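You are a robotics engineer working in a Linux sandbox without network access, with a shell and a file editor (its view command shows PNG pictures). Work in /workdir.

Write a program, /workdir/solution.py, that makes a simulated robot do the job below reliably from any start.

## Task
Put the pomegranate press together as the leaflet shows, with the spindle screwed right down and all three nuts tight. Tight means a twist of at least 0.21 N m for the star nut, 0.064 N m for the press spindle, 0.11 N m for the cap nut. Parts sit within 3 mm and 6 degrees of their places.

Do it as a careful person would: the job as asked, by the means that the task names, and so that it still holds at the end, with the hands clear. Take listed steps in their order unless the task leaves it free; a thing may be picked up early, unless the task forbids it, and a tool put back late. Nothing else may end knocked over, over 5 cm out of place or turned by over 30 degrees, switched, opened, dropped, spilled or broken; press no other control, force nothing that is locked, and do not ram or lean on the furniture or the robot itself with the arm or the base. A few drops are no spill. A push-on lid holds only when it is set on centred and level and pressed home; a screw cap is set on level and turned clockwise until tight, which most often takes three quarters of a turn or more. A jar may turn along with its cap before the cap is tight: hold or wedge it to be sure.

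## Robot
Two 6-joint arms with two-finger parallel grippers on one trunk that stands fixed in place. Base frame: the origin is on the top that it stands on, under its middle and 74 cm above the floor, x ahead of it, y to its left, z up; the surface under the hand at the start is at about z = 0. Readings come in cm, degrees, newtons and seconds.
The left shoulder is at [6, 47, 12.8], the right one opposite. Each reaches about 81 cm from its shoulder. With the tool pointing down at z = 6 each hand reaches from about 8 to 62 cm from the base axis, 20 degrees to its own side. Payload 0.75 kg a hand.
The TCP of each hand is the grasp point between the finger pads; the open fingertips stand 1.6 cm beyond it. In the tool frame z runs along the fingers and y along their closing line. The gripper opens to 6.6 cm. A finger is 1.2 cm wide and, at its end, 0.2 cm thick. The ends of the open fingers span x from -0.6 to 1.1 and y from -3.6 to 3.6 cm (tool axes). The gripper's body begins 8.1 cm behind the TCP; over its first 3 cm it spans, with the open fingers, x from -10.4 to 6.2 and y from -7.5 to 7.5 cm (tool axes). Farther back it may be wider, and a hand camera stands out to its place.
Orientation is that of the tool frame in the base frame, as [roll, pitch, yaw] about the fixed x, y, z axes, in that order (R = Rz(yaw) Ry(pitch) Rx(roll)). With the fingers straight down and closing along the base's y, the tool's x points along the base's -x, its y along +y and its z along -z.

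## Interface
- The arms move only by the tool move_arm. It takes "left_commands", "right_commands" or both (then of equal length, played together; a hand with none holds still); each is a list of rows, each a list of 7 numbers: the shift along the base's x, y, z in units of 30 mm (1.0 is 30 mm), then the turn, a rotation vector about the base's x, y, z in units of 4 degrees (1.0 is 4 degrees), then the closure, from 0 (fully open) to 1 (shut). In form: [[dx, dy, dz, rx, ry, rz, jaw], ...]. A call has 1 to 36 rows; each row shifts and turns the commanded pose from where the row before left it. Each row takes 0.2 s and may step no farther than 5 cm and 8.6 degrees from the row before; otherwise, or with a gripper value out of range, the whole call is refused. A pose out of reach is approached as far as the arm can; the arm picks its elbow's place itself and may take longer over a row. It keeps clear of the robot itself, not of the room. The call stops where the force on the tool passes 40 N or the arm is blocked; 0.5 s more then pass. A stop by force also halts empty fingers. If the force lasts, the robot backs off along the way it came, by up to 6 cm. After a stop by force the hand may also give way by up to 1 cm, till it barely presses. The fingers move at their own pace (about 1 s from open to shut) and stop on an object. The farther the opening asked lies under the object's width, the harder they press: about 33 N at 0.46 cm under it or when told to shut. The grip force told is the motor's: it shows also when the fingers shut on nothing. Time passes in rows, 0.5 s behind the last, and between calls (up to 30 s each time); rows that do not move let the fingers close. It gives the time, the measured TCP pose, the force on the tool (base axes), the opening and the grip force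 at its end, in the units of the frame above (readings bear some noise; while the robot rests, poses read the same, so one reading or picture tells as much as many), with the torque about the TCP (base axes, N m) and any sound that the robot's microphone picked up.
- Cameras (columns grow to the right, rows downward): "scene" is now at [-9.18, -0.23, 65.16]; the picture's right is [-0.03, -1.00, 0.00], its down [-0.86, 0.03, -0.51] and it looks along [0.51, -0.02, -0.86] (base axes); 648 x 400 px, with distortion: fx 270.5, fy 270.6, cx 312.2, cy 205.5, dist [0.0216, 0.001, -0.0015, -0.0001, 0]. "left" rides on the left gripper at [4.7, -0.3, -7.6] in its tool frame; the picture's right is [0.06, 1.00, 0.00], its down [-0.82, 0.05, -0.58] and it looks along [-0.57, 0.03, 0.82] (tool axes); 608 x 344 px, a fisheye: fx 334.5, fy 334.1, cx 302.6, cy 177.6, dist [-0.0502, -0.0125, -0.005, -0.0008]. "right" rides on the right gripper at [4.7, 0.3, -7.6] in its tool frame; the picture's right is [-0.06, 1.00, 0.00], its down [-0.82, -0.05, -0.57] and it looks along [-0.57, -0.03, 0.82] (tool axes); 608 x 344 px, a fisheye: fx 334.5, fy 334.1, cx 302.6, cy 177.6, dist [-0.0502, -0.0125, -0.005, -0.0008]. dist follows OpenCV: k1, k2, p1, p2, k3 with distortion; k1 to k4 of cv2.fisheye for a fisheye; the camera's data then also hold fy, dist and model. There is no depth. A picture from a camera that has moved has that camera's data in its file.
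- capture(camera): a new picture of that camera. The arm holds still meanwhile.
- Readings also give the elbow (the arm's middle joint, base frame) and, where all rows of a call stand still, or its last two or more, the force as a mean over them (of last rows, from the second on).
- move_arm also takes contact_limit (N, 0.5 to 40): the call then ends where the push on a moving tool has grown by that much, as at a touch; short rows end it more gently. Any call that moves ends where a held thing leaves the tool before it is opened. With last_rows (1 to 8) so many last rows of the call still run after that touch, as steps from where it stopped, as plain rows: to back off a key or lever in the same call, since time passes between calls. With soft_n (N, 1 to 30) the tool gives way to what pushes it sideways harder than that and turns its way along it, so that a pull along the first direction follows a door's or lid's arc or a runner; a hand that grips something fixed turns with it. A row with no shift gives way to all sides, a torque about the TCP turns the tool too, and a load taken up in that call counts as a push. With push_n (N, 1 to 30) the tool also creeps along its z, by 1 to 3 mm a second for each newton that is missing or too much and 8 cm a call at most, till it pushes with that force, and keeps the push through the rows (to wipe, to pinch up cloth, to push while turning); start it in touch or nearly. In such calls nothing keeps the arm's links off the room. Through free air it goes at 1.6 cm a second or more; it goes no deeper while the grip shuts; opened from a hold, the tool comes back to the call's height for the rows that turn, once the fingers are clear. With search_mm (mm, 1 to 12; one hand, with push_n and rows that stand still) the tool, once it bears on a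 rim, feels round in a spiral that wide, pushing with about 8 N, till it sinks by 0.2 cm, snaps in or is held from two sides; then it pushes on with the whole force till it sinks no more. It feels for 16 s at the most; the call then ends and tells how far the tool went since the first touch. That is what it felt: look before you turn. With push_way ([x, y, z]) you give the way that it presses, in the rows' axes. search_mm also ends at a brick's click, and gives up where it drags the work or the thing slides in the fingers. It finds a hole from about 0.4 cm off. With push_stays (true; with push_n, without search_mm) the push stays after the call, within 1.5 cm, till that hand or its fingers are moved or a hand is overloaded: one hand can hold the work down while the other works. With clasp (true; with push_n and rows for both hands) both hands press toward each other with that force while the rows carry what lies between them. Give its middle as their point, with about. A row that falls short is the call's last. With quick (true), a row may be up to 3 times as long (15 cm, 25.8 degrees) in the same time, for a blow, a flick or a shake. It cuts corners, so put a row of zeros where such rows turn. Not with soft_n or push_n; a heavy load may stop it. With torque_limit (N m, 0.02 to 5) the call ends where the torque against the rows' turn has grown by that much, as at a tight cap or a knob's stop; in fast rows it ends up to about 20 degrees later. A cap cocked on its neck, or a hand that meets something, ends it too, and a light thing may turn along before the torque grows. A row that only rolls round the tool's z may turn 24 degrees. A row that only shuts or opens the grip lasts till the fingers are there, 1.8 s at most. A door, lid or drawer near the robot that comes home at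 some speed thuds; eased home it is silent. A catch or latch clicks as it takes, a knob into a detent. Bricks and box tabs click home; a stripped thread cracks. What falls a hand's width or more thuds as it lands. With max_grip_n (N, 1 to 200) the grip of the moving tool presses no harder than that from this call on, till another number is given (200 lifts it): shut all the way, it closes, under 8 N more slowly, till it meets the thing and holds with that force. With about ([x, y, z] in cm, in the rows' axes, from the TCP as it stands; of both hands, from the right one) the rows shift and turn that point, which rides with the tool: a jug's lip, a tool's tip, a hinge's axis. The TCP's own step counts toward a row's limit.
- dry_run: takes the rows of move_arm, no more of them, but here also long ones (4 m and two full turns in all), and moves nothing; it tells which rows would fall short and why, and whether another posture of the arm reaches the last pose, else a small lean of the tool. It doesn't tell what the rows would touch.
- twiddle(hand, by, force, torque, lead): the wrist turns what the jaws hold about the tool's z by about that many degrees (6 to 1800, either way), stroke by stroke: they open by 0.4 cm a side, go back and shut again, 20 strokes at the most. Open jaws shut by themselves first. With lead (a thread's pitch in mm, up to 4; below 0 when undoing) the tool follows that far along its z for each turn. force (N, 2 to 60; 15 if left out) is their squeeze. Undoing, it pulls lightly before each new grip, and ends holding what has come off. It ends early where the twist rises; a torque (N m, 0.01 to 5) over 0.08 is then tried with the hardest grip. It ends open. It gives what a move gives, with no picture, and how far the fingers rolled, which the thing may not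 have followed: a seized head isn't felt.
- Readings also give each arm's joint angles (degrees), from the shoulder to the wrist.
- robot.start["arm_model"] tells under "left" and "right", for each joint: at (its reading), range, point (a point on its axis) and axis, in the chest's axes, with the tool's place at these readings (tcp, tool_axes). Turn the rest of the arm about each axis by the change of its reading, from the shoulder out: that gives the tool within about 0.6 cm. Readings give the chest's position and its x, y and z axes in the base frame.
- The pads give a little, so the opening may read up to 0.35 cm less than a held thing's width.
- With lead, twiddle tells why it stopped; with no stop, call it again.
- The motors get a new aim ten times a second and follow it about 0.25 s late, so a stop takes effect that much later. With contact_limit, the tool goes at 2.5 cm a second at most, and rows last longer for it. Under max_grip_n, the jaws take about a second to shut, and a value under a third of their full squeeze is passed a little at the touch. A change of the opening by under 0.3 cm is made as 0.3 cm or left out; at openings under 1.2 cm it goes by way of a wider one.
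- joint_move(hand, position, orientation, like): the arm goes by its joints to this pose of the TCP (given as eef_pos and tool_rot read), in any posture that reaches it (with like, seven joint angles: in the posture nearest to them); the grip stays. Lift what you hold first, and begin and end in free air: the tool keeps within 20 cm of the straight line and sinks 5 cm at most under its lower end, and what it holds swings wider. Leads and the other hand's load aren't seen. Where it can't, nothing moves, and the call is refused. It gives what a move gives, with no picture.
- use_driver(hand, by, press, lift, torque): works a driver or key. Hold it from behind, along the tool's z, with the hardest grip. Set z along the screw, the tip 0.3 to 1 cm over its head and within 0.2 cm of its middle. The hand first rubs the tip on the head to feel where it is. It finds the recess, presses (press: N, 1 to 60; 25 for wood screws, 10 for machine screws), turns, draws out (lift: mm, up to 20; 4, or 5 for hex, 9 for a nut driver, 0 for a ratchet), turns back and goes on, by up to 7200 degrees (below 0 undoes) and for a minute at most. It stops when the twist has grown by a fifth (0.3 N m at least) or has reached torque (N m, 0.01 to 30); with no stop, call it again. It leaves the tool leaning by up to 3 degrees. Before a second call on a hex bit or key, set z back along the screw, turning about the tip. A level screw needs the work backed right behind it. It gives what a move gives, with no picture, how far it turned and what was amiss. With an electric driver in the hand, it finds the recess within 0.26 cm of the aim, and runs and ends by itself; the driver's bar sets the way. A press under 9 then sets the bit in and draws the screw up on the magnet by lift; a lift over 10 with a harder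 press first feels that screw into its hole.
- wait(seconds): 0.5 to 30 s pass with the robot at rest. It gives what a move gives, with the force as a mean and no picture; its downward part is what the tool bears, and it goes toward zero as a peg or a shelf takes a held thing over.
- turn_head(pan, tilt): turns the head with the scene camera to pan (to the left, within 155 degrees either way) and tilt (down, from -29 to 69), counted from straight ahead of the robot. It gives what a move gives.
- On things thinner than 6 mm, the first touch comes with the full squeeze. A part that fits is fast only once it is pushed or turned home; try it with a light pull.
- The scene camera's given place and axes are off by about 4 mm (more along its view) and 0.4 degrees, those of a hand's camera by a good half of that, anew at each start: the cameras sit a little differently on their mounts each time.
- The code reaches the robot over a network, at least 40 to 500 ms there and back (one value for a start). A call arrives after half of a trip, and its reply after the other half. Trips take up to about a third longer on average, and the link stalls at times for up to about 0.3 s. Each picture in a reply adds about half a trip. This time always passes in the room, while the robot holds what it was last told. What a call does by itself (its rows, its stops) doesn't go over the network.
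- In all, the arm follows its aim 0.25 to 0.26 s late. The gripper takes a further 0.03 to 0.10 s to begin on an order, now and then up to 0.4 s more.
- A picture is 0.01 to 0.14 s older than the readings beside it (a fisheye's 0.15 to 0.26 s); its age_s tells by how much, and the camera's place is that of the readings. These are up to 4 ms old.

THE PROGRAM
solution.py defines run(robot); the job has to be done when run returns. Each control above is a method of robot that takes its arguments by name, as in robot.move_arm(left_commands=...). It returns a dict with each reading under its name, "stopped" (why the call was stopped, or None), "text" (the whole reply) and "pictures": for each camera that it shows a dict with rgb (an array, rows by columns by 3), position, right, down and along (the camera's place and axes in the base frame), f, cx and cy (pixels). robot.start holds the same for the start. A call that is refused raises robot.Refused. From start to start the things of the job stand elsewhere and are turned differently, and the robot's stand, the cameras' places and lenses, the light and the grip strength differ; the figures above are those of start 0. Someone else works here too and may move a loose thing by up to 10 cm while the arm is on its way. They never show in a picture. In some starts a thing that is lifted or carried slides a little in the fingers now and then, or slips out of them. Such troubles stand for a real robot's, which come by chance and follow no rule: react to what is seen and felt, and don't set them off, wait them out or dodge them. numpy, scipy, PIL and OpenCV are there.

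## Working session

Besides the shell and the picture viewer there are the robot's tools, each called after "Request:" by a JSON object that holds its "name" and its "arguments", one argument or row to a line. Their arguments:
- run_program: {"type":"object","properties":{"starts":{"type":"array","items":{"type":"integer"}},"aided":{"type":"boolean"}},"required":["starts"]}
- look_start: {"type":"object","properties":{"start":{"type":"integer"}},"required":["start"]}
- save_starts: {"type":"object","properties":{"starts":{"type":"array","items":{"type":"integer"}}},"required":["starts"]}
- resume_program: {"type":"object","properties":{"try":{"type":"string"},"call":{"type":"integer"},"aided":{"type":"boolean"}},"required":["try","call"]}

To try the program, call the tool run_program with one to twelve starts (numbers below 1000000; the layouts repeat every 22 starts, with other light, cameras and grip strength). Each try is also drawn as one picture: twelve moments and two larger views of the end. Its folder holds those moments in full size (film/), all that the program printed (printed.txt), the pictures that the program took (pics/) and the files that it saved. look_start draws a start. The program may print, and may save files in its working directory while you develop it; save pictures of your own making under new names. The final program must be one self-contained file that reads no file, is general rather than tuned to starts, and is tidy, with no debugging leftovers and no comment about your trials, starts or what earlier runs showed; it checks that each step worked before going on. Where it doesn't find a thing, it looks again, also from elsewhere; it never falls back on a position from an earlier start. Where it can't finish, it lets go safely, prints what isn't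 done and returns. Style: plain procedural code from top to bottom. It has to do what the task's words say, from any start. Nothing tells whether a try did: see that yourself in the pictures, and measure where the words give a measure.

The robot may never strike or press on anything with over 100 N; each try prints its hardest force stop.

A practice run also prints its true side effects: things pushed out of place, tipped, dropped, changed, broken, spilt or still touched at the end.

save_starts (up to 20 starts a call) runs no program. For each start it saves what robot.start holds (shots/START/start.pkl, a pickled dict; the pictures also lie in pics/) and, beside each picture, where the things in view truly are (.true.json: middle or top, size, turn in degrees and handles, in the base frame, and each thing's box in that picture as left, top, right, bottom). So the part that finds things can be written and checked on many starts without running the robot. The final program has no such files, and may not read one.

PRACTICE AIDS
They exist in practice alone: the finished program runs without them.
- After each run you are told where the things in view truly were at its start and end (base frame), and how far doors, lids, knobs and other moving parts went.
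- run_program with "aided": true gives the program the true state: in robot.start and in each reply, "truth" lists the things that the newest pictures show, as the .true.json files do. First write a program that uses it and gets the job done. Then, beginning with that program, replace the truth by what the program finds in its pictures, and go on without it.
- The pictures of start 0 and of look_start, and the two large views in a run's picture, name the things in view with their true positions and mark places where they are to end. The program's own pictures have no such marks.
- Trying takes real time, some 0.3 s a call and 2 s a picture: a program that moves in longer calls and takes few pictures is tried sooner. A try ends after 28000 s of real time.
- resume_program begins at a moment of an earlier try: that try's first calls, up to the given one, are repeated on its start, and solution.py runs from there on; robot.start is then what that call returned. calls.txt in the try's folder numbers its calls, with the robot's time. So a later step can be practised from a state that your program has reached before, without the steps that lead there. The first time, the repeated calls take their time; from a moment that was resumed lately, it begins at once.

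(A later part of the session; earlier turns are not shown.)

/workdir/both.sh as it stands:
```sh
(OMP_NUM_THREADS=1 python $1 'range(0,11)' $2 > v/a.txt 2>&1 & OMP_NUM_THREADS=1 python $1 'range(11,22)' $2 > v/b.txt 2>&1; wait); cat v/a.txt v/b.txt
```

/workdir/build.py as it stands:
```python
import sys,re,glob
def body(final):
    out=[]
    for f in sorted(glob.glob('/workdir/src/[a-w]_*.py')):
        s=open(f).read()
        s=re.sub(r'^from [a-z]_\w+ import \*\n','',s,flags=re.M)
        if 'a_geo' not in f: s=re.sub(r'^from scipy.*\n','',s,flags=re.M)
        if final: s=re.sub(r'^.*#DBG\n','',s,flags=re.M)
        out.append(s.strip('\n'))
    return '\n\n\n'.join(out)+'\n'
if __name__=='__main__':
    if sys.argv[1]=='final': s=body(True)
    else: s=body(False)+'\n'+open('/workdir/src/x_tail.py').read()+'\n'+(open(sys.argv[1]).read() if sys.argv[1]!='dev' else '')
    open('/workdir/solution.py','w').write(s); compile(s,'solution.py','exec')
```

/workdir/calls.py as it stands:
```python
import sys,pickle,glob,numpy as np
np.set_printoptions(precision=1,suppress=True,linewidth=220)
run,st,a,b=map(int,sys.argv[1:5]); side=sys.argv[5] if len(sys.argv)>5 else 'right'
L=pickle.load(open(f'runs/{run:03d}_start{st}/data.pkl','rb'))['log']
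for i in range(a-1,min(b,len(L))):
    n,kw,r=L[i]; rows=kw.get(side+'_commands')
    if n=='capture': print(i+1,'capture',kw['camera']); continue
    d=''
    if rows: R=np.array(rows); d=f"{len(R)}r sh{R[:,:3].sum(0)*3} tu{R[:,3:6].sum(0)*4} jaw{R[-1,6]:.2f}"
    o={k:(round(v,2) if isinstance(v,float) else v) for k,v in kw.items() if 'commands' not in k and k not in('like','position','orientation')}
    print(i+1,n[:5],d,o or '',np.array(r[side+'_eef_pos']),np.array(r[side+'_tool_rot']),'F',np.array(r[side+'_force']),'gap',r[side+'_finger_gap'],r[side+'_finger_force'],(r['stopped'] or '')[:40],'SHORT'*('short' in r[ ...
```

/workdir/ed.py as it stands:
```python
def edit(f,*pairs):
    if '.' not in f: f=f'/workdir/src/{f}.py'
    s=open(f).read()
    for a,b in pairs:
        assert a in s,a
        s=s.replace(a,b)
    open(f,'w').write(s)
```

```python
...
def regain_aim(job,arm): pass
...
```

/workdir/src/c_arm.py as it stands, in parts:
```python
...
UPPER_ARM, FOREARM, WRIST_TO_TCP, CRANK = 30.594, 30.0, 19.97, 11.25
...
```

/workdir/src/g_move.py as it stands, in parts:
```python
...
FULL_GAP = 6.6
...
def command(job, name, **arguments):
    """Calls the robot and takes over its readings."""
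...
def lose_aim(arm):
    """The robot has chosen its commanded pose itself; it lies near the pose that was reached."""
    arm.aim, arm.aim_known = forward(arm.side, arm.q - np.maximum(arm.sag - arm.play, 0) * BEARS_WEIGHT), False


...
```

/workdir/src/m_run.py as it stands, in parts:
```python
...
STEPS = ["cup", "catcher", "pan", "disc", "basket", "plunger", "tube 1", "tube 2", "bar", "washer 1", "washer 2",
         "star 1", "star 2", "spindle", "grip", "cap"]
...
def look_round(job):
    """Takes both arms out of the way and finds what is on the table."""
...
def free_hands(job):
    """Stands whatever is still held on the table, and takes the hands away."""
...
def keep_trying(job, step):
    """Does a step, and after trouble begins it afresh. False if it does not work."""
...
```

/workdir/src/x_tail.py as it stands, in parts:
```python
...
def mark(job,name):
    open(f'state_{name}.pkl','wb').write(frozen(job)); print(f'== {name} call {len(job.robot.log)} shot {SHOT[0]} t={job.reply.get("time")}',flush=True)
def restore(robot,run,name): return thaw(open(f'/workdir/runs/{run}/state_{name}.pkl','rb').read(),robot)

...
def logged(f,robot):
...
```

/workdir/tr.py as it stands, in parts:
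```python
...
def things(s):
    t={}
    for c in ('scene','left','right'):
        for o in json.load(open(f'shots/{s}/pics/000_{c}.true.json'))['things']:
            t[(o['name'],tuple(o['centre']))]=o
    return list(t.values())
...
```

```bash
cd /workdir && ls runs/059_start1006 runs/060_start1006 runs/061* runs/062* runs/063*; sed -n 30,60p runs/059_start1006/calls.txt | cut -c1-220; cat e17.py; cat src/x_tail.py
```

```text
runs/059_start1006:
calls.txt
film
film.png
pics
printed.txt
solution.py

runs/060_start1006:
calls.txt
data.pkl
film
film.png
fits
log.txt
pics
printed.txt
shots
solution.py
state_ready.pkl

runs/061_start1006:
calls.txt
film
film.png
printed.txt
solution.py

runs/062_start1006:
calls.txt
film
film.png
printed.txt
solution.py

runs/063_start1006:
calls.txt
film
film.png
printed.txt
solution.py
30 78.9 s capture
31 83.2 s move_arm
32 83.2 s capture
33 89.2 s move_arm
34 90.2 s turn_head
35 90.3 s capture
36 96.1 s move_arm
37 96.2 s capture
38 99.8 s move_arm
39 99.9 s capture
40 102.3 s move_arm
41 108.5 s move_arm
42 108.6 s capture
43 114.1 s move_arm
44 116.2 s move_arm
45 118.9 s move_arm
46 120.5 s move_arm
47 121.2 s move_arm
48 122.0 s move_arm
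49 123.4 s move_arm
50 124.2 s move_arm
51 124.9 s move_arm
52 125.7 s move_arm
53 125.8 s capture
54 128.3 s move_arm
55 129.1 s move_arm
56 129.9 s move_arm
57 130.8 s move_arm
58 131.5 s move_arm
59 132.3 s move_arm
60 133.1 s move_arm
def exp(robot):
    job=restore(robot,'055_start417','t508'); job.reply=robot.start
    job.things['washer 2'].fallen=True
    free_hands(job); look_round(job)
    while not job.things['washer 2'].done:
        if not keep_trying(job,fit_next_part): break
        mark(job,[n for n in STEPS if job.things[n].done][-1])
def run(robot): logged(exp,robot)
import pickle, os, sys, time, numpy as np
np.set_printoptions(precision=2,suppress=True,linewidth=250)
np.set_printoptions(legacy='1.25')
NAMES={'press base':'base','juice cup':'cup','seed catcher':'catcher','juice pan':'pan','drain disc':'disc','press basket':'basket','press plunger':'plunger','spacer tube':'tube','crossbar':'bar','washer':'washer','star nut':'star','press spindle':'spindle','hand grip':'grip','cap nut':'cap'}
def truth_pose(o):
    k=NAMES[o['name']]; c=np.array(o['centre']); T=flat(*c,o['yaw'])@pose(R=rot((o['tilt'],0,0)))
    return T@pose((0,{'base':3.4,'pan':1.58}.get(k,0),-o['size'][2]/2))
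def truth_things(truth):
    out={}
    for o in truth or []:
        if o['name'] in NAMES:
            k=NAMES[o['name']]; n=k
            if k in('tube','washer','star'): n=k+(' 2' if k+' 1' in out else ' 1')
            out[n]=truth_pose(o)
    return out
class Spy:
    "records calls and pictures"
    def __init__(s,robot): s.r=robot; s.start=robot.start; s.Refused=robot.Refused; s.log=[]; s.n=0; s.last=robot.start; s.truth=robot.start.get('truth'); s.known=truth_things(s.truth); s.job=None; os.makedirs('shots',exist_ok=True)
    def __getattr__(s,name):
        def call(**kw):
            if s.last.get('time',0)>CAP[0]: raise SystemError('dev time cap')
            r=getattr(s.r,name)(**kw)
            if 'time' in r and 'left_eef_pos' in r: s.last=r
            for c,p in (r.get('pictures') or {}).items():
                s.truth=r.get('truth'); s.known.update(truth_things(s.truth)); p=dict(p); p['rgb']=cv2.imencode('.jpg',p['rgb'],[1,97,cv2.IMWRITE_JPEG_SAMPLING_FACTOR,0x111111])[1]
                pickle.dump(dict(cam=c,pic=p,truth=r.get('truth'),call=len(s.log)+1,job=frozen(s.job),state={k:v for k,v in s.last.items() if k not in('pictures','text','truth')}),open(f'shots/{s.n:03d}.pkl','wb')); s.n+=1; SHOT[0]=s.n-1
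            s.log.append((name,kw,{k:v for k,v in r.items() if k not in('pictures','truth')}))
            extra=[l for l in r.get('text','').split('\n') if any(w in l for w in ('sound','heard','thud','crack','click'))] if name!='capture' else []
            if (r.get('stopped') and 'torque_limit' not in kw) or extra: print('  !!',len(s.log),name,r.get('stopped'),extra)
            return r
        return call
    def save(s,**extra): pickle.dump(dict(log=s.log,**extra),open('data.pkl','wb'))
SHOT=[0]; CAP=[3100]
def debug_trouble(job,th=None):
    if th is None: return
    B=job.robot.known.get('base'); n=len(job.robot.log); open(f'state_t{n}.pkl','wb').write(frozen(job))
    print('  ? call',n,'shot',SHOT[0],'t',job.reply.get('time'),'est',world(th)[:3,3],[(P[:3,3].round(1).tolist(),round(tilt_of(P))) for m,P in job.robot.known.items() if m.split()[0]==th.kind])
def frozen(job):
    if job is None: return None
    r,rep=job.robot,job.reply; job.robot=None; job.reply={k:v for k,v in rep.items() if k not in('pictures','truth')}
    for t in job.things.values(): t.shape=None
    b=pickle.dumps(job); job.robot,job.reply=r,rep
    for t in job.things.values(): t.shape=SHAPES[t.kind]
    return b
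def thaw(b,robot=None):
    job=pickle.loads(b); job.robot=robot; vars(job).setdefault('wall',68.); vars(job).setdefault('wood',{c:np.array([4.9,.23,.35]) for c in('scene','left','right')})
    for t in job.things.values():
        t.shape=SHAPES[t.kind]
        vars(t).setdefault('failed',[]); vars(t).setdefault('hemmed_in',0.); vars(t).setdefault('fallen',False); vars(t).setdefault('measured',False); t.holder=job.things['base']
        if hasattr(t,'spec'): t.spec=PARTS.get('lying '*t.lying+t.kind,PARTS[t.kind]); t.hover=t.depth+(2.8 if is_keyed(t) else 1.8); vars(t).setdefault('held_match',1.)
    if robot is not None: robot.job=job
    return job
def mark(job,name):
    open(f'state_{name}.pkl','wb').write(frozen(job)); print(f'== {name} call {len(job.robot.log)} shot {SHOT[0]} t={job.reply.get("time")}',flush=True)
def restore(robot,run,name): return thaw(open(f'/workdir/runs/{run}/state_{name}.pkl','rb').read(),robot)

_search=search
def draw(view,bodies,solids,tag):
    if not view.lens.fisheye: return
    im=cv2.resize((255*(view.rgb[:,:,::-1]/255.)**.75).astype(np.uint8),None,fx=1.5,fy=1.5,interpolation=cv2.INTER_CUBIC) if not hasattr(view,'im') else view.im
    for b in bodies:
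        e=visible_edges(view,b,list(bodies)+list(solids))
        if not len(e.index): continue
        find_edges(e,2); w=edge_errors(e,1.0)[2]
        for p,ww in zip(e.pixels,w): cv2.circle(im,tuple(np.round(((p+.5)*1.5-.5)*16).astype(int)),16,(0,255,0) if ww>.15 else (255,0,255),-1,cv2.LINE_AA,4)
    if not hasattr(view,'im'): view.no=SHOT[0]; view.tag=''
    view.im=im; view.tag+=tag+' '; o=im[::-1,::-1].copy(); cv2.putText(o,f'{view.no} {view.tag}',(4,16),0,.6,(0,255,255),1)
    os.makedirs('fits',exist_ok=True); cv2.imwrite(f'fits/{view.no:03d}.jpg',o,[1,85])
def search(view,body,bodies,solids,*a,**k):
    m=_search(view,body,bodies,solids,*a,**k); draw(view,bodies,solids,f"{getattr(bodies[0],'name','')} {m:.2f}"); return m
def nearest_true(job,th):
    T=truth_things(job.robot.truth); B=job.robot.known.get('base'); est=inv(job.things['base'].T)@world(th)
    c=[inv(B)@P for n,P in T.items() if n.split()[0]==th.kind and B is not None]
    return (min(c,key=lambda P:norm(P[:3,3]-est[:3,3])) if c else None),est
def truly(job,th):
    P,est=nearest_true(job,th); B=job.robot.known.get('base')
    return '' if P is None else f'| true {P[:3,3]} tilt {tilt_of(P):.0f} yaw {yaw_of(P):.0f} base {as_six(B)[[0,1,5]].round(1)}'
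def debug_truth(job,arm):
    th=arm.load; P,est=nearest_true(job,th)
    if P is not None:
        mid=(0,0,th.shape.corners[:,2].max()/2)
        print('  est-true (mid)',apply(est,mid)-apply(P,mid),'tilt',round(tilt_of(est),1),round(tilt_of(P),1),'yaw',round(wrap(2*(yaw_of(est)-yaw_of(P)))/2,1) if is_keyed(th) else '')
_new_job=new_job; _run=run
def new_job(robot):
    job=_new_job(robot)
    if isinstance(robot,Spy): robot.job=job
    return job
def logged(f,robot):
    "runs f with prints going to log.txt; only a digest is printed"
    import io,contextlib,traceback
    robot=Spy(robot)
    with open('log.txt','w',buffering=1) as out, contextlib.redirect_stdout(out):
        try: f(robot)
        except Exception: print('CRASH',traceback.format_exc()[-900:])
    robot.save(); L=open('log.txt').read().split('\n'); last=[l for l in L if l.startswith('==')][-1:]
    print(last,[l[:70] for l in L if l.startswith(('Trouble','CRASH','Not','The'))][:8])
def run(robot): logged(_run,robot)
```

```bash
cd /workdir && cat src/m_run.py; cat src/j_take.py
```

```text
from l_move import *
# ---------------------------------------------------------------- the job

STEPS = ["cup", "catcher", "pan", "disc", "basket", "plunger", "tube 1", "tube 2", "bar", "washer 1", "washer 2",
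         "star 1", "star 2", "spindle", "grip", "cap"]
IN_THE_WAY = {"cup": ("pan", "catcher"), "catcher": ("pan",)}


def new_thing(name, holder):
    kind = name.split()[0]
    thing = frame(flat(100, 0), shape=SHAPES[kind])
    vars(thing).update(name=name, kind=kind, number=int(name.endswith("2")), holder=holder, seen=False, measured=False,
                       racked=kind in ("tube", "washer"), fallen=False, hemmed_in=0.0, not_at=[], failed=[], done=False)
    return thing


def new_job(robot):
    base = new_thing("base", None)
    things = {"base": base, **{name: new_thing(name, base) for name in ["leaflet", "rack"] + STEPS}}
    return Record(robot=robot, reply=robot.start, arms={side: new_arm(robot.start, side) for side in SHOULDER},
                  things=things, clutter=[(35, 0, 70, ROD_TOP)], head_shift=np.zeros(3), edge=0.0, wall=66.0,
                  wood={camera: wood_tints(picture) for camera, picture in robot.start["pictures"].items()})


def look_round(job):
    """Takes both arms out of the way and finds what is on the table."""
    for arm in job.arms.values():
        park(job, arm)
    for pan in (-30, 20, 0):
        if pan == 0 or not all(job.things[kind].seen for kind in LARGE):
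            survey(job, head_view(job, pan))
    print('  survey', job.scores, [name for name, thing in job.things.items() if not thing.seen])  #DBG


def align_head(job, first):
    """Corrects the head's camera, which saw the base at this pose, by the arm's measure of it. Gives a new view."""
    base = job.things["base"]
    park(job, job.arms["right"])
    view, measured, base.T = head_view(job), base.T, first
    follow_base(job, view, 11, range(-24, 25, 6))
    print('  head again', (base.T - first)[:2, 3], (measured - base.T)[:2, 3])  #DBG
    if norm((base.T - first)[:2, 3]) > 1:
        raise Trouble("the base has been moved")
    shift, base.T = (measured - base.T)[:3, 3] * (1, 1, 0), measured
    job.head_shift += shift
    for other in [view.camera] + [thing for thing in job.things.values() if thing is not base and thing.seen]:
        other.T = shifted(other.T, shift)
    return view


def get_ready(job):
    """Finds everything, and calibrates the right arm and the head's camera on the base."""
    base, right = job.things["base"], job.arms["right"]
    for arm in job.arms.values():
        if not arm.aim_known:
            regain_aim(job, arm)
        park(job, arm)
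    survey(job, head_view(job))
    if not all(job.things[kind].seen for kind in ("base", "leaflet", "rack")):
        look_round(job)
    if not base.seen:
        raise Trouble("the base is not to be seen")
    print('  survey', job.scores, [name for name, thing in job.things.items() if not thing.seen])  #DBG
    calibrate_mount(job, right)
    first = base.T
    calibrate_arm(job, right, base, 7)
    view = align_head(job, first)
    sweep(job, [job.things[name] for name in STEPS], 5)
    park(job, job.arms["left"])
    map_clutter(job, view)


def find(job, thing):
    """Looks for a part that has not been seen yet, or was not where it had been. If in vain, it may have tipped."""
    if thing.kind != "spindle":
        look_round(job)
    sweep(job, [thing], 28)
    if not thing.seen:
        thing.not_at.clear()
        thing.fallen = thing.kind != "spindle" and not thing.fallen
        raise Trouble(f"the {thing.name} is not to be found")
    look_round(job)


def move_aside(job, thing, score):
    """Takes the part to a place on the table where the right hand gets a better hold of it, if there is one."""
    right, left = job.arms["right"], job.arms["left"]
    park(job, right)
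    giver = left if thing.T[1, 3] > -10 else right
    if not giver.calibrated:
        calibrate_mount(job, giver)
        base, place = thing.holder, thing.holder.T
        plain = not (thing.lying or thing.fallen or thing.kind == "washer") and thing.T[2, 3] < 0.5
        calibrate_arm(job, giver, thing if plain else base, 5)
        base.T = place
    better, way = choose_handover(job, giver, thing, thing.spec)
    if thing.kind == "spindle" or (thing.kind in SECOND_HOLDS and better <= 0):
        better, way = best_of([(better, way), choose_handover(job, giver, thing, SECOND_HOLDS[thing.kind])])
    print('  handover', giver.side, round(better, 2), way and (way[0].width, way[2][:2, 3]))  #DBG
    if better > max(score, 0):
        spec, T, place = way
        take(job, giver, thing, spec, T)
        set_down(job, giver, place)
        set_goal(thing)
        park(job, left)


def confirm(job, thing):
    """Makes sure from close by that the part is where it was seen."""
    middle = middle_of(thing.shape, thing.T)
    arm = looking_arm(job, middle)
    look_closely(job, arm, thing, tool_pose(middle, bearing(middle - SHOULDER[arm.side])))


def fetch(job, arm, thing):
    """Gets the part into the hand, so that it can be put on its seat."""
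    if not thing.seen:
        find(job, thing)
    if thing.fallen:
        examine(job, thing)
    set_goal(thing)
    job.clutter = [post for post in job.clutter if norm(post[:2] - middle_of(thing.shape, thing.T)[:2]) > 5]
    score, T = choose_grasp(job, arm, thing, thing.T)
    print('  grasp', round(score, 2))  #DBG
    if score < 0.6:
        move_aside(job, thing, score)
        score, T = choose_grasp(job, arm, thing, thing.T)
    if score <= 0:
        if not thing.measured:
            confirm(job, thing)
        raise no_hold(thing)
    take(job, arm, thing, thing.spec, T)


def take_off(job, arm, thing):
    """Takes a part that is in the way off the base again, and stands it on the table."""
    thing.T, thing.parent, thing.measured, thing.done = world(thing), None, True, False
    fetch(job, arm, thing)
    free_hands(job)


def left_over(job):
    return [job.things[name] for name in STEPS if not job.things[name].done]


def fit_next_part(job):
    """Goes on with the first part that is not fitted, from wherever it is now: on the table or on its seat."""
    arm, thing = job.arms["right"], left_over(job)[0]
    draw_base_near(job, arm)
    if is_loose(thing):
        if thing.kind == "catcher" and thing.fallen:
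            check_seated(job, arm, job.things["cup"])
        for other in [job.things[name] for name in IN_THE_WAY.get(thing.kind, ())]:
            if other.seen and world(other)[2, 3] > 1:
                take_off(job, arm, other)
        fetch(job, arm, thing)
        put_on(job, arm)
    check_seated(job, arm, thing)
    if thing.kind == "pan":
        check_seated(job, arm, job.things["catcher"])
    if thing.kind in THREADS:
        screw_down(job, arm, thing)
    thing.done = True


def free_hands(job):
    """Stands whatever is still held on the table, and takes the hands away."""
    for arm in job.arms.values():
        if arm.load is not None:
            put_aside(job, arm)
        elif arm.jaw == 1:
            set_gap(job, arm, min(arm.gap + 1.2, FULL_GAP))
        if clearance(surroundings(job, arm), hand_pose(arm)) < 0.5:
            rise(job, arm, 3.5)
        park(job, arm)


def keep_trying(job, step):
    """Does a step, and after trouble begins it afresh. False if it does not work."""
    for attempt in range(10):
        try:
            if attempt:
                free_hands(job)
                look_round(job)
            step(job)
            return True
        except Trouble as trouble:
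            print(f"Trouble: {trouble}.")
            debug_trouble(job, *left_over(job)[:1])  #DBG
    return False


def run(robot):
    job = new_job(robot)
    if keep_trying(job, get_ready):
        mark(job, 'ready')  #DBG
        for _ in range(len(STEPS) + 6):
            if not left_over(job) or not keep_trying(job, fit_next_part):
                break
            mark(job, [name for name in STEPS if job.things[name].done][-1])  #DBG
    keep_trying(job, free_hands)
    missing = ", ".join(thing.name for thing in left_over(job))
    print(f"Not fitted: {missing}." if missing else "The press is put together.")
from i_find import *
# ---------------------------------------------------------------- how each part is held and where it goes


def part(width, pinch, grips, seats, entry, turn=15, force=200, opening=2.0, leans=(0, 10, 20, 30, 40, -10, -20),
         lift=1.5, slack=0.0):
    """width: across the fingers; pinch: the point between the pads that does the gripping; grips: (x, y, z, azimuth) on
    the part; seats: its places on the base; entry: the height at which it meets its guide; turn: its symmetry;
    slack: how far over its seat it is let go."""
    return Record(width=width, pinch=np.array(pinch, float), grips=grips, seats=seats, entry=entry, turn=turn,
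                  force=force, opening=min(width + opening, FULL_GAP), leans=leans, lift=lift, slack=slack)


def on_rods(z):
    return [(x, 0, z) for x in RODS]


BESIDE_EARS = [(*xy, 1.2, bearing(xy) + side) for xy in circle(4.56, 12)[[1, 5, 7, 11]] for side in (-90, 90)]
SLANTS = (45, 55, 35, 65, 25, -45, -55, -35, -65)
PARTS = {
    "cup": part(4.72, (0.3, 0, 0.5), [(0, 0, 2.9, 0)], [(*CUP_RING, 1.4)], 1.7, force=12),
    "catcher": part(5.42, (0.3, 0, 0.7), [(0, 0, 1.9, 0)], [(*CUP_RING, 3.65)], 5.4, force=12),
    "pan": part(0.24, (0.4, 0, 1.05), BESIDE_EARS, [(0, 0, 6.2)], ROD_TOP, turn=360, leans=(0, 10, -10, 20)),
    "disc": part(5.44, (0.4, 0, 1.25), [(0, 0, 0.65, 0)], [(0, 0, 6.62)], 7.5, force=20, leans=(0, 8, -8)),
    "basket": part(0.23, (0.3, 0, 0.5), [(0, 2.95, 4.6, 0), (0, -2.95, 4.6, 0)], [(0, 0, 6.62)], 7.85),
    "plunger": part(1.6, (0.3, 0, 0.5), [(0, 0, 5.0, 0)], [(0, 0, 7.82)], 12.15, force=20),
    "tube": part(1.6, (0.3, 0, 0.5), [(0, 0, 5.2, 0), (0, 0, 7.5, 0)], on_rods(6.62), ROD_TOP, lift=3.5),
    "bar": part(3.18, (0.3, 0, 0.7), [(x, 0, 1.3, 0) for x in (0, -3, 3)], [(0, 0, 15.72)], ROD_TOP, turn=180),
    "washer": part(1.6, (0.45, 0, 1.3), [(0, 0, 0.1, 0)], on_rods(17.5), ROD_TOP, opening=1.2, slack=0.6),
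    "star": part(3.0, (0.2, 0, 0.9), [(0, 0, 1.15, 90)], on_rods(17.7), ROD_TOP, turn=60, force=20, opening=1.6,
                 leans=(0, 10, -10, 20), slack=0.9),
    "spindle": part(2.6, (0.3, 0, 0.9), [(0, 0, 5.0, 0)], [(0, 0, 13.8)], 17.5, opening=1.4, leans=SLANTS, lift=3.5,
                    slack=1.5),
    "grip": part(5.6, (0.3, 0, 1.25), [(0, 0, 0.65, 0)], [(0, 0, 19.8)], 22.0, turn=30, force=20, leans=(0, 8, -8)),
    "cap": part(2.2, (0.3, 0, 1.15), [(0, 0, 0.85, 0)], [(0, 0, 21.0)], 22.0, leans=(0, 10, -10), slack=0.65),
    "loose washer": part(1.6, (0.45, 0, 1.3), [(0, 0, 0.55, 0)], on_rods(17.5), ROD_TOP, opening=1.2, leans=(0,),
                         slack=0.6),
    "lying washer": part(1.6, (0.45, 0, 1.3), [(0, 0, 0.1, 0)], on_rods(17.5), ROD_TOP, opening=1.2, leans=()),
    "lying tube": part(1.6, (0.3, 0, 1.15), [(0, 0, 5.2, 0)], on_rods(6.62), ROD_TOP, leans=SLANTS, lift=2.5),
}
SECOND_HOLDS = {
    "spindle": part(1.13, (0.4, 0, 1.15), [(0, 0, z, 0) for z in (2.6, 1.9, 1.2)], [], 0, opening=1.0, lift=2.5),
    "catcher": part(1.0, (0.3, 0, 1.1), [(0, y, 1.9, 0) for y in (2.2, -2.2)], [], 0, force=12, opening=1.6, lift=2.5),
    "cup": part(0.35, (0.3, 0, 0.7), [(0, y, 3.3, 0) for y in (2.2, -2.2)], [], 0, force=12, opening=1.6, lift=2.5),
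}


def hold_at(thing, T):
    """How the part is to be held when it is taken from this pose."""
    state = "lying " if tilt_of(T) > 45 else "" if thing.racked and T[2, 3] > 0.5 else "loose "
    return PARTS.get(state + thing.kind, PARTS[thing.kind])


def set_goal(thing):
    """Chooses how the part is to be held and where it goes, by how it stands now."""
    thing.lying = tilt_of(world(thing)) > 45 or thing.kind == "spindle"
    thing.spec = hold_at(thing, world(thing))
    thing.seat = thing.spec.seats[thing.number]
    thing.depth = thing.spec.entry - thing.seat[2]
    thing.hover = thing.depth + (2.8 if is_keyed(thing) else 1.8)


# ---------------------------------------------------------------- taking parts up


def grasp_pose(spec, grip, lean):
    """The tool's pose in the part's axes."""
    return tool_pose(grip[:3], grip[3], lean) @ pose(-spec.pinch)


def ease(arm, room, poses, floor=0.0):
    """How comfortable a set of tool poses is: below zero if one of them is blocked or out of reach."""
    if poses[0][2, 2] > -0.3 or apply(poses[0], room.hand[:, :3])[:, 2].min() < floor + 0.22:
        return -9.0
    angles = [motor_angles(arm, T) for T in poses]
    if not all(within_limits(q, 1.5) for q in angles):
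        return -9.0
    slack = min(np.minimum(q - JOINT_LOW, JOINT_HIGH - q).min() for q in angles)
    gap = min(clearance(room, T) for T in poses)
    return gap + 0.1 if gap < 0.3 else min(gap, 1.5) + min(slack, 15) / 15 + 0.5 - max(abs(q[3]) for q in angles) / 180


def room_for(job, arm, thing, spec):
    """The surroundings of the open hand at a part. The fingers may reach into the pan once that is on the base.

    At a part that is hemmed in, they may come closer to its low neighbours."""
    pan = job.things["pan"]
    room = surroundings(job, arm, [thing] + [pan] * pan.done, spec.opening, load=False)
    room.posts[room.posts[:, 3] < 4, 2] -= thing.hemmed_in
    return room


def pick_choices(job, arm, thing, spec, grasp, place):
    """The tool's poses that take the part from this place with this grasp. Those that have failed count less."""
    room, floor = room_for(job, arm, thing, spec), min(apply(place, thing.shape.corners)[:, 2].min(), 0)
    choices = []
    for turn in range(0, 360, spec.turn):
        T = place @ spin(turn) @ grasp
        failures = sum(norm(as_six(inv(T) @ failed) / (3, 3, 3, 25, 25, 40)) < 1 for failed in thing.failed)
        choices.append((ease(arm, room, [T, raised(T, 3), raised(T, 6)], floor) * 0.5 ** failures, T))
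    return choices


def seat_choices(job, arm, thing, grasp):
    """The tool's poses that have the part on its seat with this grasp."""
    room = room_for(job, arm, thing, thing.spec)
    heights = np.linspace(1, thing.hover, 4)
    turns = range(0, 360, thing.spec.turn if is_keyed(thing) else 15)
    poses = [thing.holder.T @ pose(thing.seat) @ spin(turn) @ grasp for turn in turns]
    return [(ease(arm, room, [raised(T, h) for h in heights]), T) for T in poses]


def choose_grasp(job, arm, thing, place):
    """The tool's pose that takes the part from this place so that it can be put on its seat."""
    spec, choices = hold_at(thing, place), []
    for rank, lean in enumerate(spec.leans):
        for order, grip in enumerate(spec.grips):
            grasp = grasp_pose(spec, grip, lean)
            score, T = best_of(pick_choices(job, arm, thing, spec, grasp, place))
            if score > 0:
                score = min(score, best_of(seat_choices(job, arm, thing, grasp))[0])
                choices.append((score * 0.9 ** rank * 0.99 ** order, T))
        if best_of(choices)[0] > 3 * 0.9 ** (rank + 1):
            break
    return best_of(choices)


def neighbours(job, thing):
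    centre = world(thing)[:3, 3]
    return [other for other in job.things.values() if other is not thing and other.seen
            and norm(world(other)[:3, 3] - centre) < 25]


def examine(job, thing):
    """Finds out from two sides how a part that has fallen lies."""
    middle, others, views, found = middle_of(thing.shape, thing.T), neighbours(job, thing), [], []
    arm, rest = looking_arm(job, middle), LOOKS[thing.kind].rest
    for side in (-45, 45):
        bring_camera(job, arm, middle, 18, tool_pose(middle, bearing(middle - SHOULDER[arm.side]) + side))
        views.append(hand_view(job, arm))
    park(job, job.arms["left"])
    for view, second in (views, views[::-1]):
        for match, T in fallen_poses(view, thing, thing.T, others, 2.8)[:4]:
            found.append((np.sqrt(match * match_on_table(second, thing, T, others, 0.8)[0]), T))
    match, T = best_of(found)
    print('  examined', round(match, 2), middle_of(thing.shape, T), round(tilt_of(T)), [(round(m, 2), round(tilt_of(U))) for m, U in found])  #DBG
    if match < 0.8 * LOOKS[thing.kind].sure:
        raise lose_sight(thing)
    standing = T @ inv(rest)
    thing.fallen, thing.measured = tilt_of(standing) > 4 or standing[2, 3] > 0.5, True
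    thing.T = T if thing.fallen else flat(*standing[:2, 3], 0, yaw_of(standing)) @ rest


def check_perch(view, washer, others, radius, match):
    """A washer that has slid off its rib fits the picture clearly better on the rack's board or on the table."""
    fits = [match_on_table(view, washer, raised(washer.T, height - washer.T[2, 3]), others, radius)
            for height in (0, BOARD) if height < washer.T[2, 3] - 0.4]
    lower_match, T = best_of(fits)
    if lower_match > 1.2 * max(match, LOOKS["washer"].sure):
        washer.T, washer.measured, washer.racked = T, True, False
        raise Trouble(f"the {washer.name} lies lower than expected")


def measure_loose(job, arm, thing, radius, turns=(0,)):
    """Fits a loose part to a new picture; it counts as lost if it isn't there.

    Glare, or the fingers' shade once they are round it, may hide its colour."""
    view, others = hand_view(job, arm), neighbours(job, thing)
    match, T = match_on_table(view, thing, thing.T, others, radius, turns)
    if thing.kind == "washer" and radius > 1 and not thing.lying:
        check_perch(view, thing, others, radius, match)
    colour = colour_match(view, thing.kind, T, others, job.edge)
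    print('  look', round(match, 2), round(colour, 2), (T - thing.T)[:3, 3], round(wrap(yaw_of(T) - yaw_of(thing.T))))  #DBG
    wrong_colour = match * colour < 0.03 and match < 0.45 and radius > 0.5
    if match < (LOOKS[thing.kind].sure if radius > 1 else 0.12) or wrong_colour:
        raise lose_sight(thing)
    thing.T, thing.measured = T, True


def look_closely(job, arm, thing, T):
    """Measures the part from a pose like the one that is to take it."""
    set_gap(job, arm, FULL_GAP)
    if is_lying_spindle(thing):
        return measure_spindle(job, arm, thing)
    size = np.ptp(apply(thing.T, thing.shape.corners), axis=0).max()
    looking_down = T @ nod(max(0, 125 - tilt_of(T @ arm.mount)))
    bring_camera(job, arm, middle_of(thing.shape, thing.T), 13 + 0.5 * size, looking_down)
    if tilt_of(thing.T) > 20:
        turns = (-10, -5, 0, 5, 10, 173, 180, 187)
    else:
        turns = (0,) if thing.kind in ROUND else ANY_TURN.get(thing.kind, (-10, -5, 0, 5, 10))
    measure_loose(job, arm, thing, 2.8, turns)


def no_hold(thing):
    thing.hemmed_in = min(thing.hemmed_in + 0.25, 1.0)
    return Trouble(f"there is no room to take the {thing.name}")


def take(job, arm, thing, spec, T):
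    """Looks at the part, grips it with the tool at about this pose, and lifts it."""
    grasp = inv(thing.T) @ T
    look_closely(job, arm, thing, T)
    score, T = best_of([(score - 0.02 * norm(rotvec(other @ inv(T))), other)
                        for score, other in pick_choices(job, arm, thing, spec, grasp, thing.T) if score > -0.1])
    if T is None:
        raise no_hold(thing)
    thing.failed.append(T)
    grasp, before = inv(thing.T) @ T, thing.T
    set_gap(job, arm, spec.opening)
    top = apply(thing.T, thing.shape.corners)[:, 2].max()
    above = raised(T, max(top + 2.6 - T[2, 3], 2))
    approach(job, arm, above)
    settle(job, arm, above, tolerance=0.2)
    measure_loose(job, arm, thing, 0.8)
    T = raised(thing.T @ grasp, (before - thing.T)[2, 3] / 2)
    slide(job, arm, T, 0.5)
    settle(job, arm, T, spec.pinch, 0.12)
    measure_loose(job, arm, thing, 0.4)
    print('  at grasp', (inv(hand_pose(arm)) @ thing.T - inv(grasp))[:3, 3], miss(arm, T))  #DBG
    if norm(miss(arm, T, spec.pinch)[:3]) > 0.6:
        raise Trouble(f"the hand does not get to the {thing.name}")
    if spec is PARTS["loose washer"]:
        slide(job, arm, raised(T, -0.55), 0.15, free=False)
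    lift = thing.spec.entry + 1 - thing.T[2, 3] if is_over_seat(thing) and thing.T[2, 3] > 1 else spec.lift
    pinch(job, arm, thing, spec, grasp)
    thing.failed.pop()
    thing.not_at.clear()
    rise(job, arm, max(lift, spec.lift))


def close_on(job, arm, thing, spec, force):
    """Shuts the fingers, and makes sure that they have the part between them."""
    set_gap(job, arm, 0, force)
    give = 0.6 if thing.kind == "star" else 0.52 if spec.width > 4 else 0.37
    if not max(spec.width - give, 0.1) < arm.gap < spec.width + 0.35:
        set_gap(job, arm, spec.opening if is_loose(thing) or thing.kind in WITH_PLAY else FULL_GAP)
        raise Trouble(f"the fingers did not close on the {thing.name}")


def pinch(job, arm, thing, spec, grasp):
    """Takes hold of the part, which draws it into the middle between the fingers."""
    held = inv(hand_pose(arm)) @ world(thing)
    held[1, 3] -= apply(held @ grasp, spec.pinch)[1]
    close_on(job, arm, thing, spec, spec.force)
    print('  gap', arm.gap, job.reply[arm.side + '_finger_force'])  #DBG
    hold = frame(pose(spec.pinch) @ nod(bearing(held[[2, 0], 2])), parent=arm.hand)
    thing.T, thing.parent = inv(hold.T) @ held, hold
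    thing.racked = thing.measured = thing.fallen = False
    thing.hemmed_in = 0.0
    arm.load, arm.load_gap, thing.held_match = thing, arm.gap, 1.0
```

```bash
cd /workdir && PYTHONPATH=/workdir python - <<'E'
from ed import edit
edit('c_arm',("JOINT_LOW = np.array([-165.0, -98, 5, -120, 6, -170])","JOINT_LOW = np.array([-165.0, -98, 17, -120, 6, -170])"))
edit('g_move',('''holds back."""
    ways = [np.zeros(6)]
''','''holds back."""
    if job.reply[arm.side + "_joint angles"][3] < CRANK + 1.5:
        regain_aim(job, arm)
    ways = [np.zeros(6)]
'''),('''    """Gives the arm a known commanded pose again, with its elbow clearly bent upward. Only in free air."""''','''    """Gives the arm a known commanded pose again, with its elbow clearly bent upward."""'''))
E
cat ghost.py | head -60; time sh both.sh ghost.py
```

```text
import sys,time,io,contextlib,traceback
exec(open('rp.py').read())
import t4
def upd(arm): arm.hand.T=hand_pose(arm)
ROWS=[0]
def follow(job,arm,path,free=True,**o): arm.q=np.array(path[-1]); upd(arm); ROWS[0]+=len(path)+8; return True
def set_gap(job,arm,gap,force=200): arm.jaw=1-gap/6.6; arm.gap=gap if gap else 3.0; ROWS[0]+=10
def relax(job,arm): ROWS[0]+=5
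def regain_aim(job,arm): pass
def roll(job,arm,d,**o): arm.q[5]+=d; upd(arm); return 'torque_limit' not in o
def hand_view(job,arm): ROWS[0]+=10
def look_past_load(*a): pass
def measure_held(*a,**k): return .5
def measure_base(*a): return .5
def close_on(job,arm,thing,spec,force): arm.jaw=1; arm.gap=spec.width; ROWS[0]+=10
def follow_base(*a): return .5
def measure_spindle(job,arm,thing): thing.measured=True
def is_threaded(*a): return True
def measure_loose(*a): ROWS[0]+=10
def measure_seated(job,arm,thing,*a): return .5,flat(*thing.seat,yaw_of(thing.T))
def calibrate_mount(*a): pass
def calibrate_arm(job,arm,*a): arm.calibrated=True
def tighten(*a): return 1
def plunger_offset(*a): return np.zeros(3)
SP=pickle.load(open('v/spindles.pkl','rb'))
for k in (12,16): SP[k]=SP[k]@pose((0,0,4.1))@pose(R=rot((180,0,0)))@pose((0,0,-4.1))
def look_round(job): [park(job,a) for a in job.arms.values()]
def truly(*a): return ''
def debug_truth(*a): pass
def mark(*a): pass
for k in eval(sys.argv[1]) if __name__=='__main__' else []:
    job=thaw(open(f'v/job{k}.pkl','rb').read()); T=t4.truth_all(k); sh=(T['base']-job.things['base'].T)[:3,3]*(1,1,0); job.reply={h+n:[0,0,0] for h in ('left','right') for n in('_force','_ft_torque','_finger_force')}; job.reply['stopped']=None
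    for n,th in job.things.items():
        if n=='spindle':
            th.T=shifted(SP[k],-sh); th.seen=True
        if not th.seen:
            c=[X for m,X in T.items() if m.split()[0]==th.kind]; o=job.things['star 1'].T
            th.T=shifted(flat(*max(c,key=lambda X:norm((X-o)[:3,3]))[:2,3]),-sh); th.seen=True
    map_clutter(job,t4.views(k)[0]); job.wall=wall_foot(t4.views(k)[0],job.edge)-1
    job.arms['right'].calibrated=True; out=[]; ROWS[0]=0; t0=time.time()
    for a in job.arms.values(): a.aim_known=True
    for n in STEPS:
        th=job.cur=job.things[n]; f=io.StringIO(); err=''
        with contextlib.redirect_stdout(f):
            st=frozen(job)
            try: fit_next_part(job)
            except Trouble as e:
                open(f'v/g{k}_{n}.pkl','wb').write(st); open(f'v/g{k}_{n}_end.pkl','wb').write(frozen(job))
                err=f'!!{e} [{traceback.extract_tb(e.__traceback__)[-2].name}]'; th.T=flat(*th.spec.seats[th.number]); th.parent=job.things['base']; th.done=True
                for a in job.arms.values(): a.load=None; a.q=motor_angles(a,tool_pose((27,54*np.sign(SHOULDER[a.side][1]),27),0)); upd(a)
        L=f.getvalue().split('\n'); g=[l.split()[1] for l in L if l.startswith('  grasp')]; h=[l.split()[1][0]+l.split()[2]+l.split()[3][:4] for l in L if l.startswith('  handover')]
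        if h or err or min(map(float,g+['9']))<1: out.append(f"{n} {' '.join(g+h)} {err}")
        if 'dragged' in f.getvalue(): out.append('DRAG '+n+' '+str([l.split(']')[0][9:] for l in L if 'dragged' in l])+str(round(base_strain(job.things['base'].T),1)))
    print(k,round(time.time()-t0),ROWS[0]//5,out,flush=True)
0 20 1398 ['pan -9 l1.58(0.2 ', 'plunger -9 l2.0(1.6 ', 'spindle -9 r2.09(1.1 ', 'grip -9 r1.52(5.6 ']
1 25 1342 ['pan -0.58 l1.74(0.2 ', 'disc -9 l2.41(5.4 ', 'washer 1 0.27 r0.27(1.6 ']
2 13 1256 ['grip -9 r1.43(5.6 ']
3 13 1234 ['plunger -9 l2.0(1.6 ']
4 13 1231 ['pan -9 l1.64(0.2 ']
5 26 1319 ['pan -0.6 l1.65(0.2 ', 'spindle 0.09 r2.04(1.1 ', 'grip -9 r1.74(5.6 ']
6 13 1271 ['pan -9 l1.68(0.2 ']
7 14 1308 ["DRAG cup [' -6.8 [-2.  0.  0.']-1.6", 'disc -9 l2.41(5.4 ', 'grip -9 r1.4(5.6 ']
8 15 1357 ['disc -9 l2.41(5.4 ', 'basket -9 l3.0(0.2 ', 'plunger -9 l2.0(1.6 ']
9 16 1287 ['pan -9 l1.67(0.2 ', 'spindle -9 r2.23(1.1 ']
10 14 1318 ['pan -9 l1.69(0.2 ', 'disc -9 l2.41(5.4 ']
11 16 1283 ['pan -9 l1.69(0.2 ', 'grip -9 r1.43(5.6 ']
12 19 1384 ["DRAG cup [' -6.8 [-6. -3.  0.']-1.5", 'pan -9 l1.64(0.2 ', 'spindle -9 r2.1(1.1 ', 'grip -9 r1.43(5.6 ']
13 24 1460 ["DRAG cup [' -6.8 [-2. -2.  0.']-1.6", 'pan -9 l1.74(0.2 ', 'disc -9 l2.41(5.4 ', 'plunger -9 l2.0(1.6 ', 'spindle -9 r2.19(2.6 ']
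14 25 1341 ['pan -0.79 l1.69(0.2 ', 'spindle 0.14 r2.29(1.1 ', 'grip -9 r1.63(5.6 ']
15 20 1443 ["DRAG cup [' -6.8 [-3. -3.  0.']-1.6", 'pan -9 l1.66(0.2 ', 'disc -9 l2.41(5.4 ', 'plunger -9 l2.0(1.6 ', 'cap -9 r1.43(2.2 ']
16 30 1449 ["DRAG cup [' -6.8 [-3. -5.  0.']-1.5", 'pan -9 l1.7(0.2 ', 'disc -9 l2.41(5.4 ', 'plunger -9 l2.0(1.6 ', 'spindle -9 r0.36(1.1 ']
17 15 1318 ['pan -0.58 l1.69(0.2 ', 'disc -9 l2.41(5.4 ']
18 16 1384 ["DRAG cup [' -6.8 [-1. -4.  0.']-1.5", 'pan -9 l1.69(0.2 ', 'disc -9 l2.41(5.4 ', 'grip -9 r1.42(5.6 ']
19 13 1319 ['pan -9 l1.68(0.2 ', 'disc -9 l2.41(5.4 ']
20 20 1425 ["DRAG cup [' 6.8 [-4. -8.  0.']-0.4", 'pan -9 l1.66(0.2 ', 'disc -9 l2.41(5.4 ', 'spindle -9 r2.29(2.6 ']
21 14 1289 ['disc -9 l2.41(5.4 ', 'cap -9 r1.12(2.2 ']
real	3m34.822s
user	6m33.416s
sys	0m1.195s
```

```bash
cd /workdir && cat > e19.py <<'E'
def exp(robot):
    job=restore(robot,'060_start1006','ready'); job.reply=robot.start
    command(job,'wait',seconds=0.5)
    print(job.reply['right_joint angles'], job.arms['right'].q)
    r=job.arms['right']; lose_aim(r); r.jaw=1-r.gap/FULL_GAP
    free_hands(job)
    print(job.reply['right_joint angles'], job.arms['right'].q)
    look_round(job)
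    while not job.things['cup'].done:
        if not keep_trying(job,fit_next_part): break
        mark(job,[n for n in STEPS if job.things[n].done][-1])
def run(robot): logged(exp,robot)
E
python build.py e19.py; cat runs/060_start1006/log.txt | head -20
```

```text
  survey {'disc': 0.42, 'catcher': 0.4, 'basket': 0.3, 'cap': 0.31, 'star 1': 0.41, 'star 2': 0.41, 'grip': 0.35, 'cup': 0.37, 'plunger': 0.42} ['spindle']
  calibrated right [1.56 0.97 1.38 2.28 2.39 1.84 2.27] [ 0.78  0.05 -0.12 -0.34 -0.5   5.83 -0.31 -0.41 -0.29  0.05 -0.19 -0.01]
  head again [0.1  0.03] [-0.18 -0.09]
  sweep ['spindle'] {'spindle': 0.18}
  rack 0.36 [ 0.03  0.47  0.1   0.11 -0.01  1.49]
  spindle 0.62 [ 52.63 -29.68   1.3 ] 47
== ready call 39 shot 13 t=101.3
  dragged -6.8 [-3. -5.  0.] [ 35.22  -5.9  -92.27] [ 32.44 -10.5  -85.22] 0.39 [ 32.38 -10.39 -85.11] -1.0245971174535597
  grasp 3.0
  look 0.4 0.91 [ 0.14 -0.44 -0.04] 0
  look 0.39 0.7 [ 0.02  0.03 -0.  ] 0
  look 0.34 0.55 [-0.03 -0.02  0.03] 0
  at grasp [-0.03  0.08  0.09] [ 0.04  0.1  -0.12 -0.02  0.02 -0.06]
  gap 4.76 10.8
CRASH ^^^^^^
  File "solution.py", line 2108, in carry_over
    return travel(job, arm, raised(T, thing.hover))
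  File "solution.py", line 1028, in travel
    if follow(job, arm, path):
       ~~~~~~^^^^^^^^^^^^^^^^
```

Request:
{"name": "resume_program", "arguments": {
  "try": "059_start1006",
  "call": 52,
  "aided": true
}}

```text
start 1006: the program ran to its end; ended at 260 s after 54 calls; force stops 0; side effects: none; picture: runs/064_start1006/film.png
truly, at the start (base frame, cm): press base middle [32.0, -6.1, 9.5], turned -93.0 degrees; juice cup middle [17.9, -15.3, 2.0], turned 14.0 degrees; seed catcher middle [51.1, -45.8, 1.0], turned -8.0 degrees; juice pan middle [34.2, 13.1, 0.8], turned -179.0 degrees; drain disc middle [10.2, 25.2, 0.6], turned -34.0 degrees; press basket middle [17.4, 14.0, 2.8], turned 107.0 degrees; press plunger middle [34.5, 26.9, 2.9], turned 16.0 degrees; spacer tube middle [48.7, -17.5, 5.3], turned -89.0 degrees; spacer tube middle [48.8, -22.5, 5.3], turned -89.0 degrees; crossbar middle [22.7, -31.4, 0.9], turned 58.0 degrees; washer middle [49.0, -33.3, 1.7], turned -89.0 degrees; washer middle [49.0, -37.9, 1.7], turned -89.0 degrees; hand grip middle [23.5, -44.5, 0.6], turned 177.0 degrees; star nut middle [37.2, -33.6, 0.9], turned -5.0 degrees; star nut middle [36.6, -39.2, 0.9], turned -27.0 degrees; press spindle middle [53.0, -29.8, 1.3], turned -44.0 degrees
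truly, at the end (base frame, cm): press base middle [30.7, -11.8, 9.5], turned -97.0 degrees; juice cup middle [25.8, -11.2, 3.4], turned 174.0 degrees; juice pan middle [34.2, 13.1, 0.8], turned -179.0 degrees; drain disc middle [10.2, 25.2, 0.6], turned -34.0 degrees; press basket middle [17.4, 14.0, 2.8], turned 107.0 degrees; press plunger middle [34.5, 26.9, 2.9], turned 16.0 degrees; spacer tube middle [48.7, -17.5, 5.3], turned -89.0 degrees; spacer tube middle [48.8, -22.5, 5.3], turned -89.0 degrees; crossbar middle [22.7, -31.4, 0.9], turned 58.0 degrees; washer middle [49.0, -33.3, 1.7], turned -89.0 degrees; hand grip middle [23.5, -44.5, 0.6], turned 177.0 degrees; star nut middle [37.2, -33.6, 0.9], turned -5.0 degrees; star nut middle [36.6, -39.2, 0.9], turned -27.0 degrees; press spindle middle [53.0, -29.8, 1.3], turned -44.0 degrees; cap nut middle [36.7, -46.5, 0.9], turned 102.0 degrees; tasting pick middle [40.3, 53.4, 4.3], turned -90.0 degrees
['== cup call 54 shot 9 t=259.6'] []
```

```bash
cd /workdir && cat runs/064_start1006/log.txt; python calls.py 64 1006 1 10 right
```

```text
[67.9, 71.0, 0.0, 1.2, -39.6, 126.9, 53.1] [ 67.91  60.7   21.93 -35.6  118.6   60.72]
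[-19.1, -28.9, 0.0, 109.5, 0.2, 99.1, -6.3] [-19.11 -28.93 109.53   0.25  99.02  -6.27]
  survey {'catcher': 0.4, 'disc': 0.6, 'star 1': 0.61, 'star 2': 0.49, 'basket': 0.43, 'cap': 0.5, 'cup': 0.52, 'grip': 0.55, 'plunger': 0.59} []
  dragged -6.8 [-1. -4.  0.] [ 35.33  -8.43 -96.78] [ 33.81 -12.   -98.94] 0.43 [ 33.83 -11.87 -94.99] -0.8663387785902117
  grasp 3.0
  look 0.37 0.52 [ 0.27 -0.55 -0.01] 0
  look 0.35 0.65 [ 0.02 -0.    0.03] 0
  look 0.3 0.46 [0.01 0.03 0.05] 0
  at grasp [-0.05 -0.01  0.13] [-0.07 -0.04 -0.2  -0.25 -0.13  0.17]
  gap 4.62 10.6
   held 0.31 20 [-0.01 -0.    0.01 -0.29  0.39  4.51]
  line up 0.35 [   0.31   -0.      0.49   -7.07 -179.48   -0.46]
   held 0.32 20 [ 0.01 -0.   -0.01 -0.02  0.04 -0.05]
  est-true (mid) [ 0.03 -0.15  0.33] tilt 0.3 2.0 yaw 
   down -0.12 0.13 0.31 [0.06 0.  ] [-6.0, -8.2, 8.8]
   down -0.12 0.22 0.19 [0.03 0.  ] [-3.9, -7.3, 10.3]
   held 0.38 4 [ 0.01 -0.01 -0.22  0.44 -0.12 -1.  ]
  est-true (mid) [ 0.03 -0.05 -0.01] tilt 0.4 0.0 yaw 
   centred [-0.01  0.02 -0.2   0.    0.15  0.09] [-0.04  0.01]
  seated 0.47@-0.05 0.24@0.43 0.20@0.52 [ 0.05 -0.01] | true [ 0.   -8.34  1.4 ] tilt 0 yaw -89 base [ 34.1 -12.2 -97. ]
== cup call 54 shot 9 t=259.6
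1 wait  {'seconds': 0.5} [34.7 -3.4 10.8] [-145.9   21.7 -177.6] F [-0.5 -2.  -1.3] gap 3.2 0.1  
2 joint  {'hand': 'right'} [34.6 -3.3 10.4] [-145.7   21.3 -177.3] F [2.7 7.1 2.7] gap 3.2 0.0  
3 move_ 6r sh[-0.  -0.   0.8] tu[0. 0. 0.] jaw0.52  [34.7 -3.4 10.1] [-144.6   20.7 -176.8] F [1.5 1.8 0.6] gap 3.2 0.1  
4 joint  {'hand': 'right'} [34.8 -3.3 11.1] [-145.6   20.9 -176.2] F [2.3 7.  3.9] gap 3.2 0.0  
5 move_ 7r sh[-0.1 -0.   1.5] tu[ 1.5 -0.9 -1. ] jaw0.52  [34.6 -3.3 11.1] [-145.6   21.3 -177.3] F [-0.2 -2.  -3.1] gap 3.2 0.0  
6 joint  {'hand': 'right'} [34.8 -3.4 12.6] [-146.3   21.4 -176.1] F [3.  6.7 3.4] gap 3.2 0.0  
7 move_ 5r sh[-0.2  0.   0.3] tu[ 0.8 -0.3 -1.5] jaw0.52  [34.7 -3.4 10.8] [-145.    20.9 -177.2] F [-0.6 -3.2 -4.3] gap 3.2 0.2  
8 joint  {'hand': 'right'} [34.8 -3.7 12.9] [-145.    20.8 -175.3] F [1.8 3.8 4.2] gap 3.2 0.0  
9 move_ 36r sh[ -4.9 -43.9  13.2] tu[ 26.8  21.7 -13.8] jaw0.52  [ 30.4 -47.7  26.2] [-170.9   -4.8  168.9] F [5.6 1.4 3.6] gap 3.2 0.0  
10 move_ 11r sh[-4.8 -5.7  0.4] tu[ 7.6 -6.1 -2.2] jaw0.52  [ 25.3 -53.6  26.9] [179.8   0.4 167.2] F [ 1.7 -0.8  2. ] gap 3.2 0.1  
```

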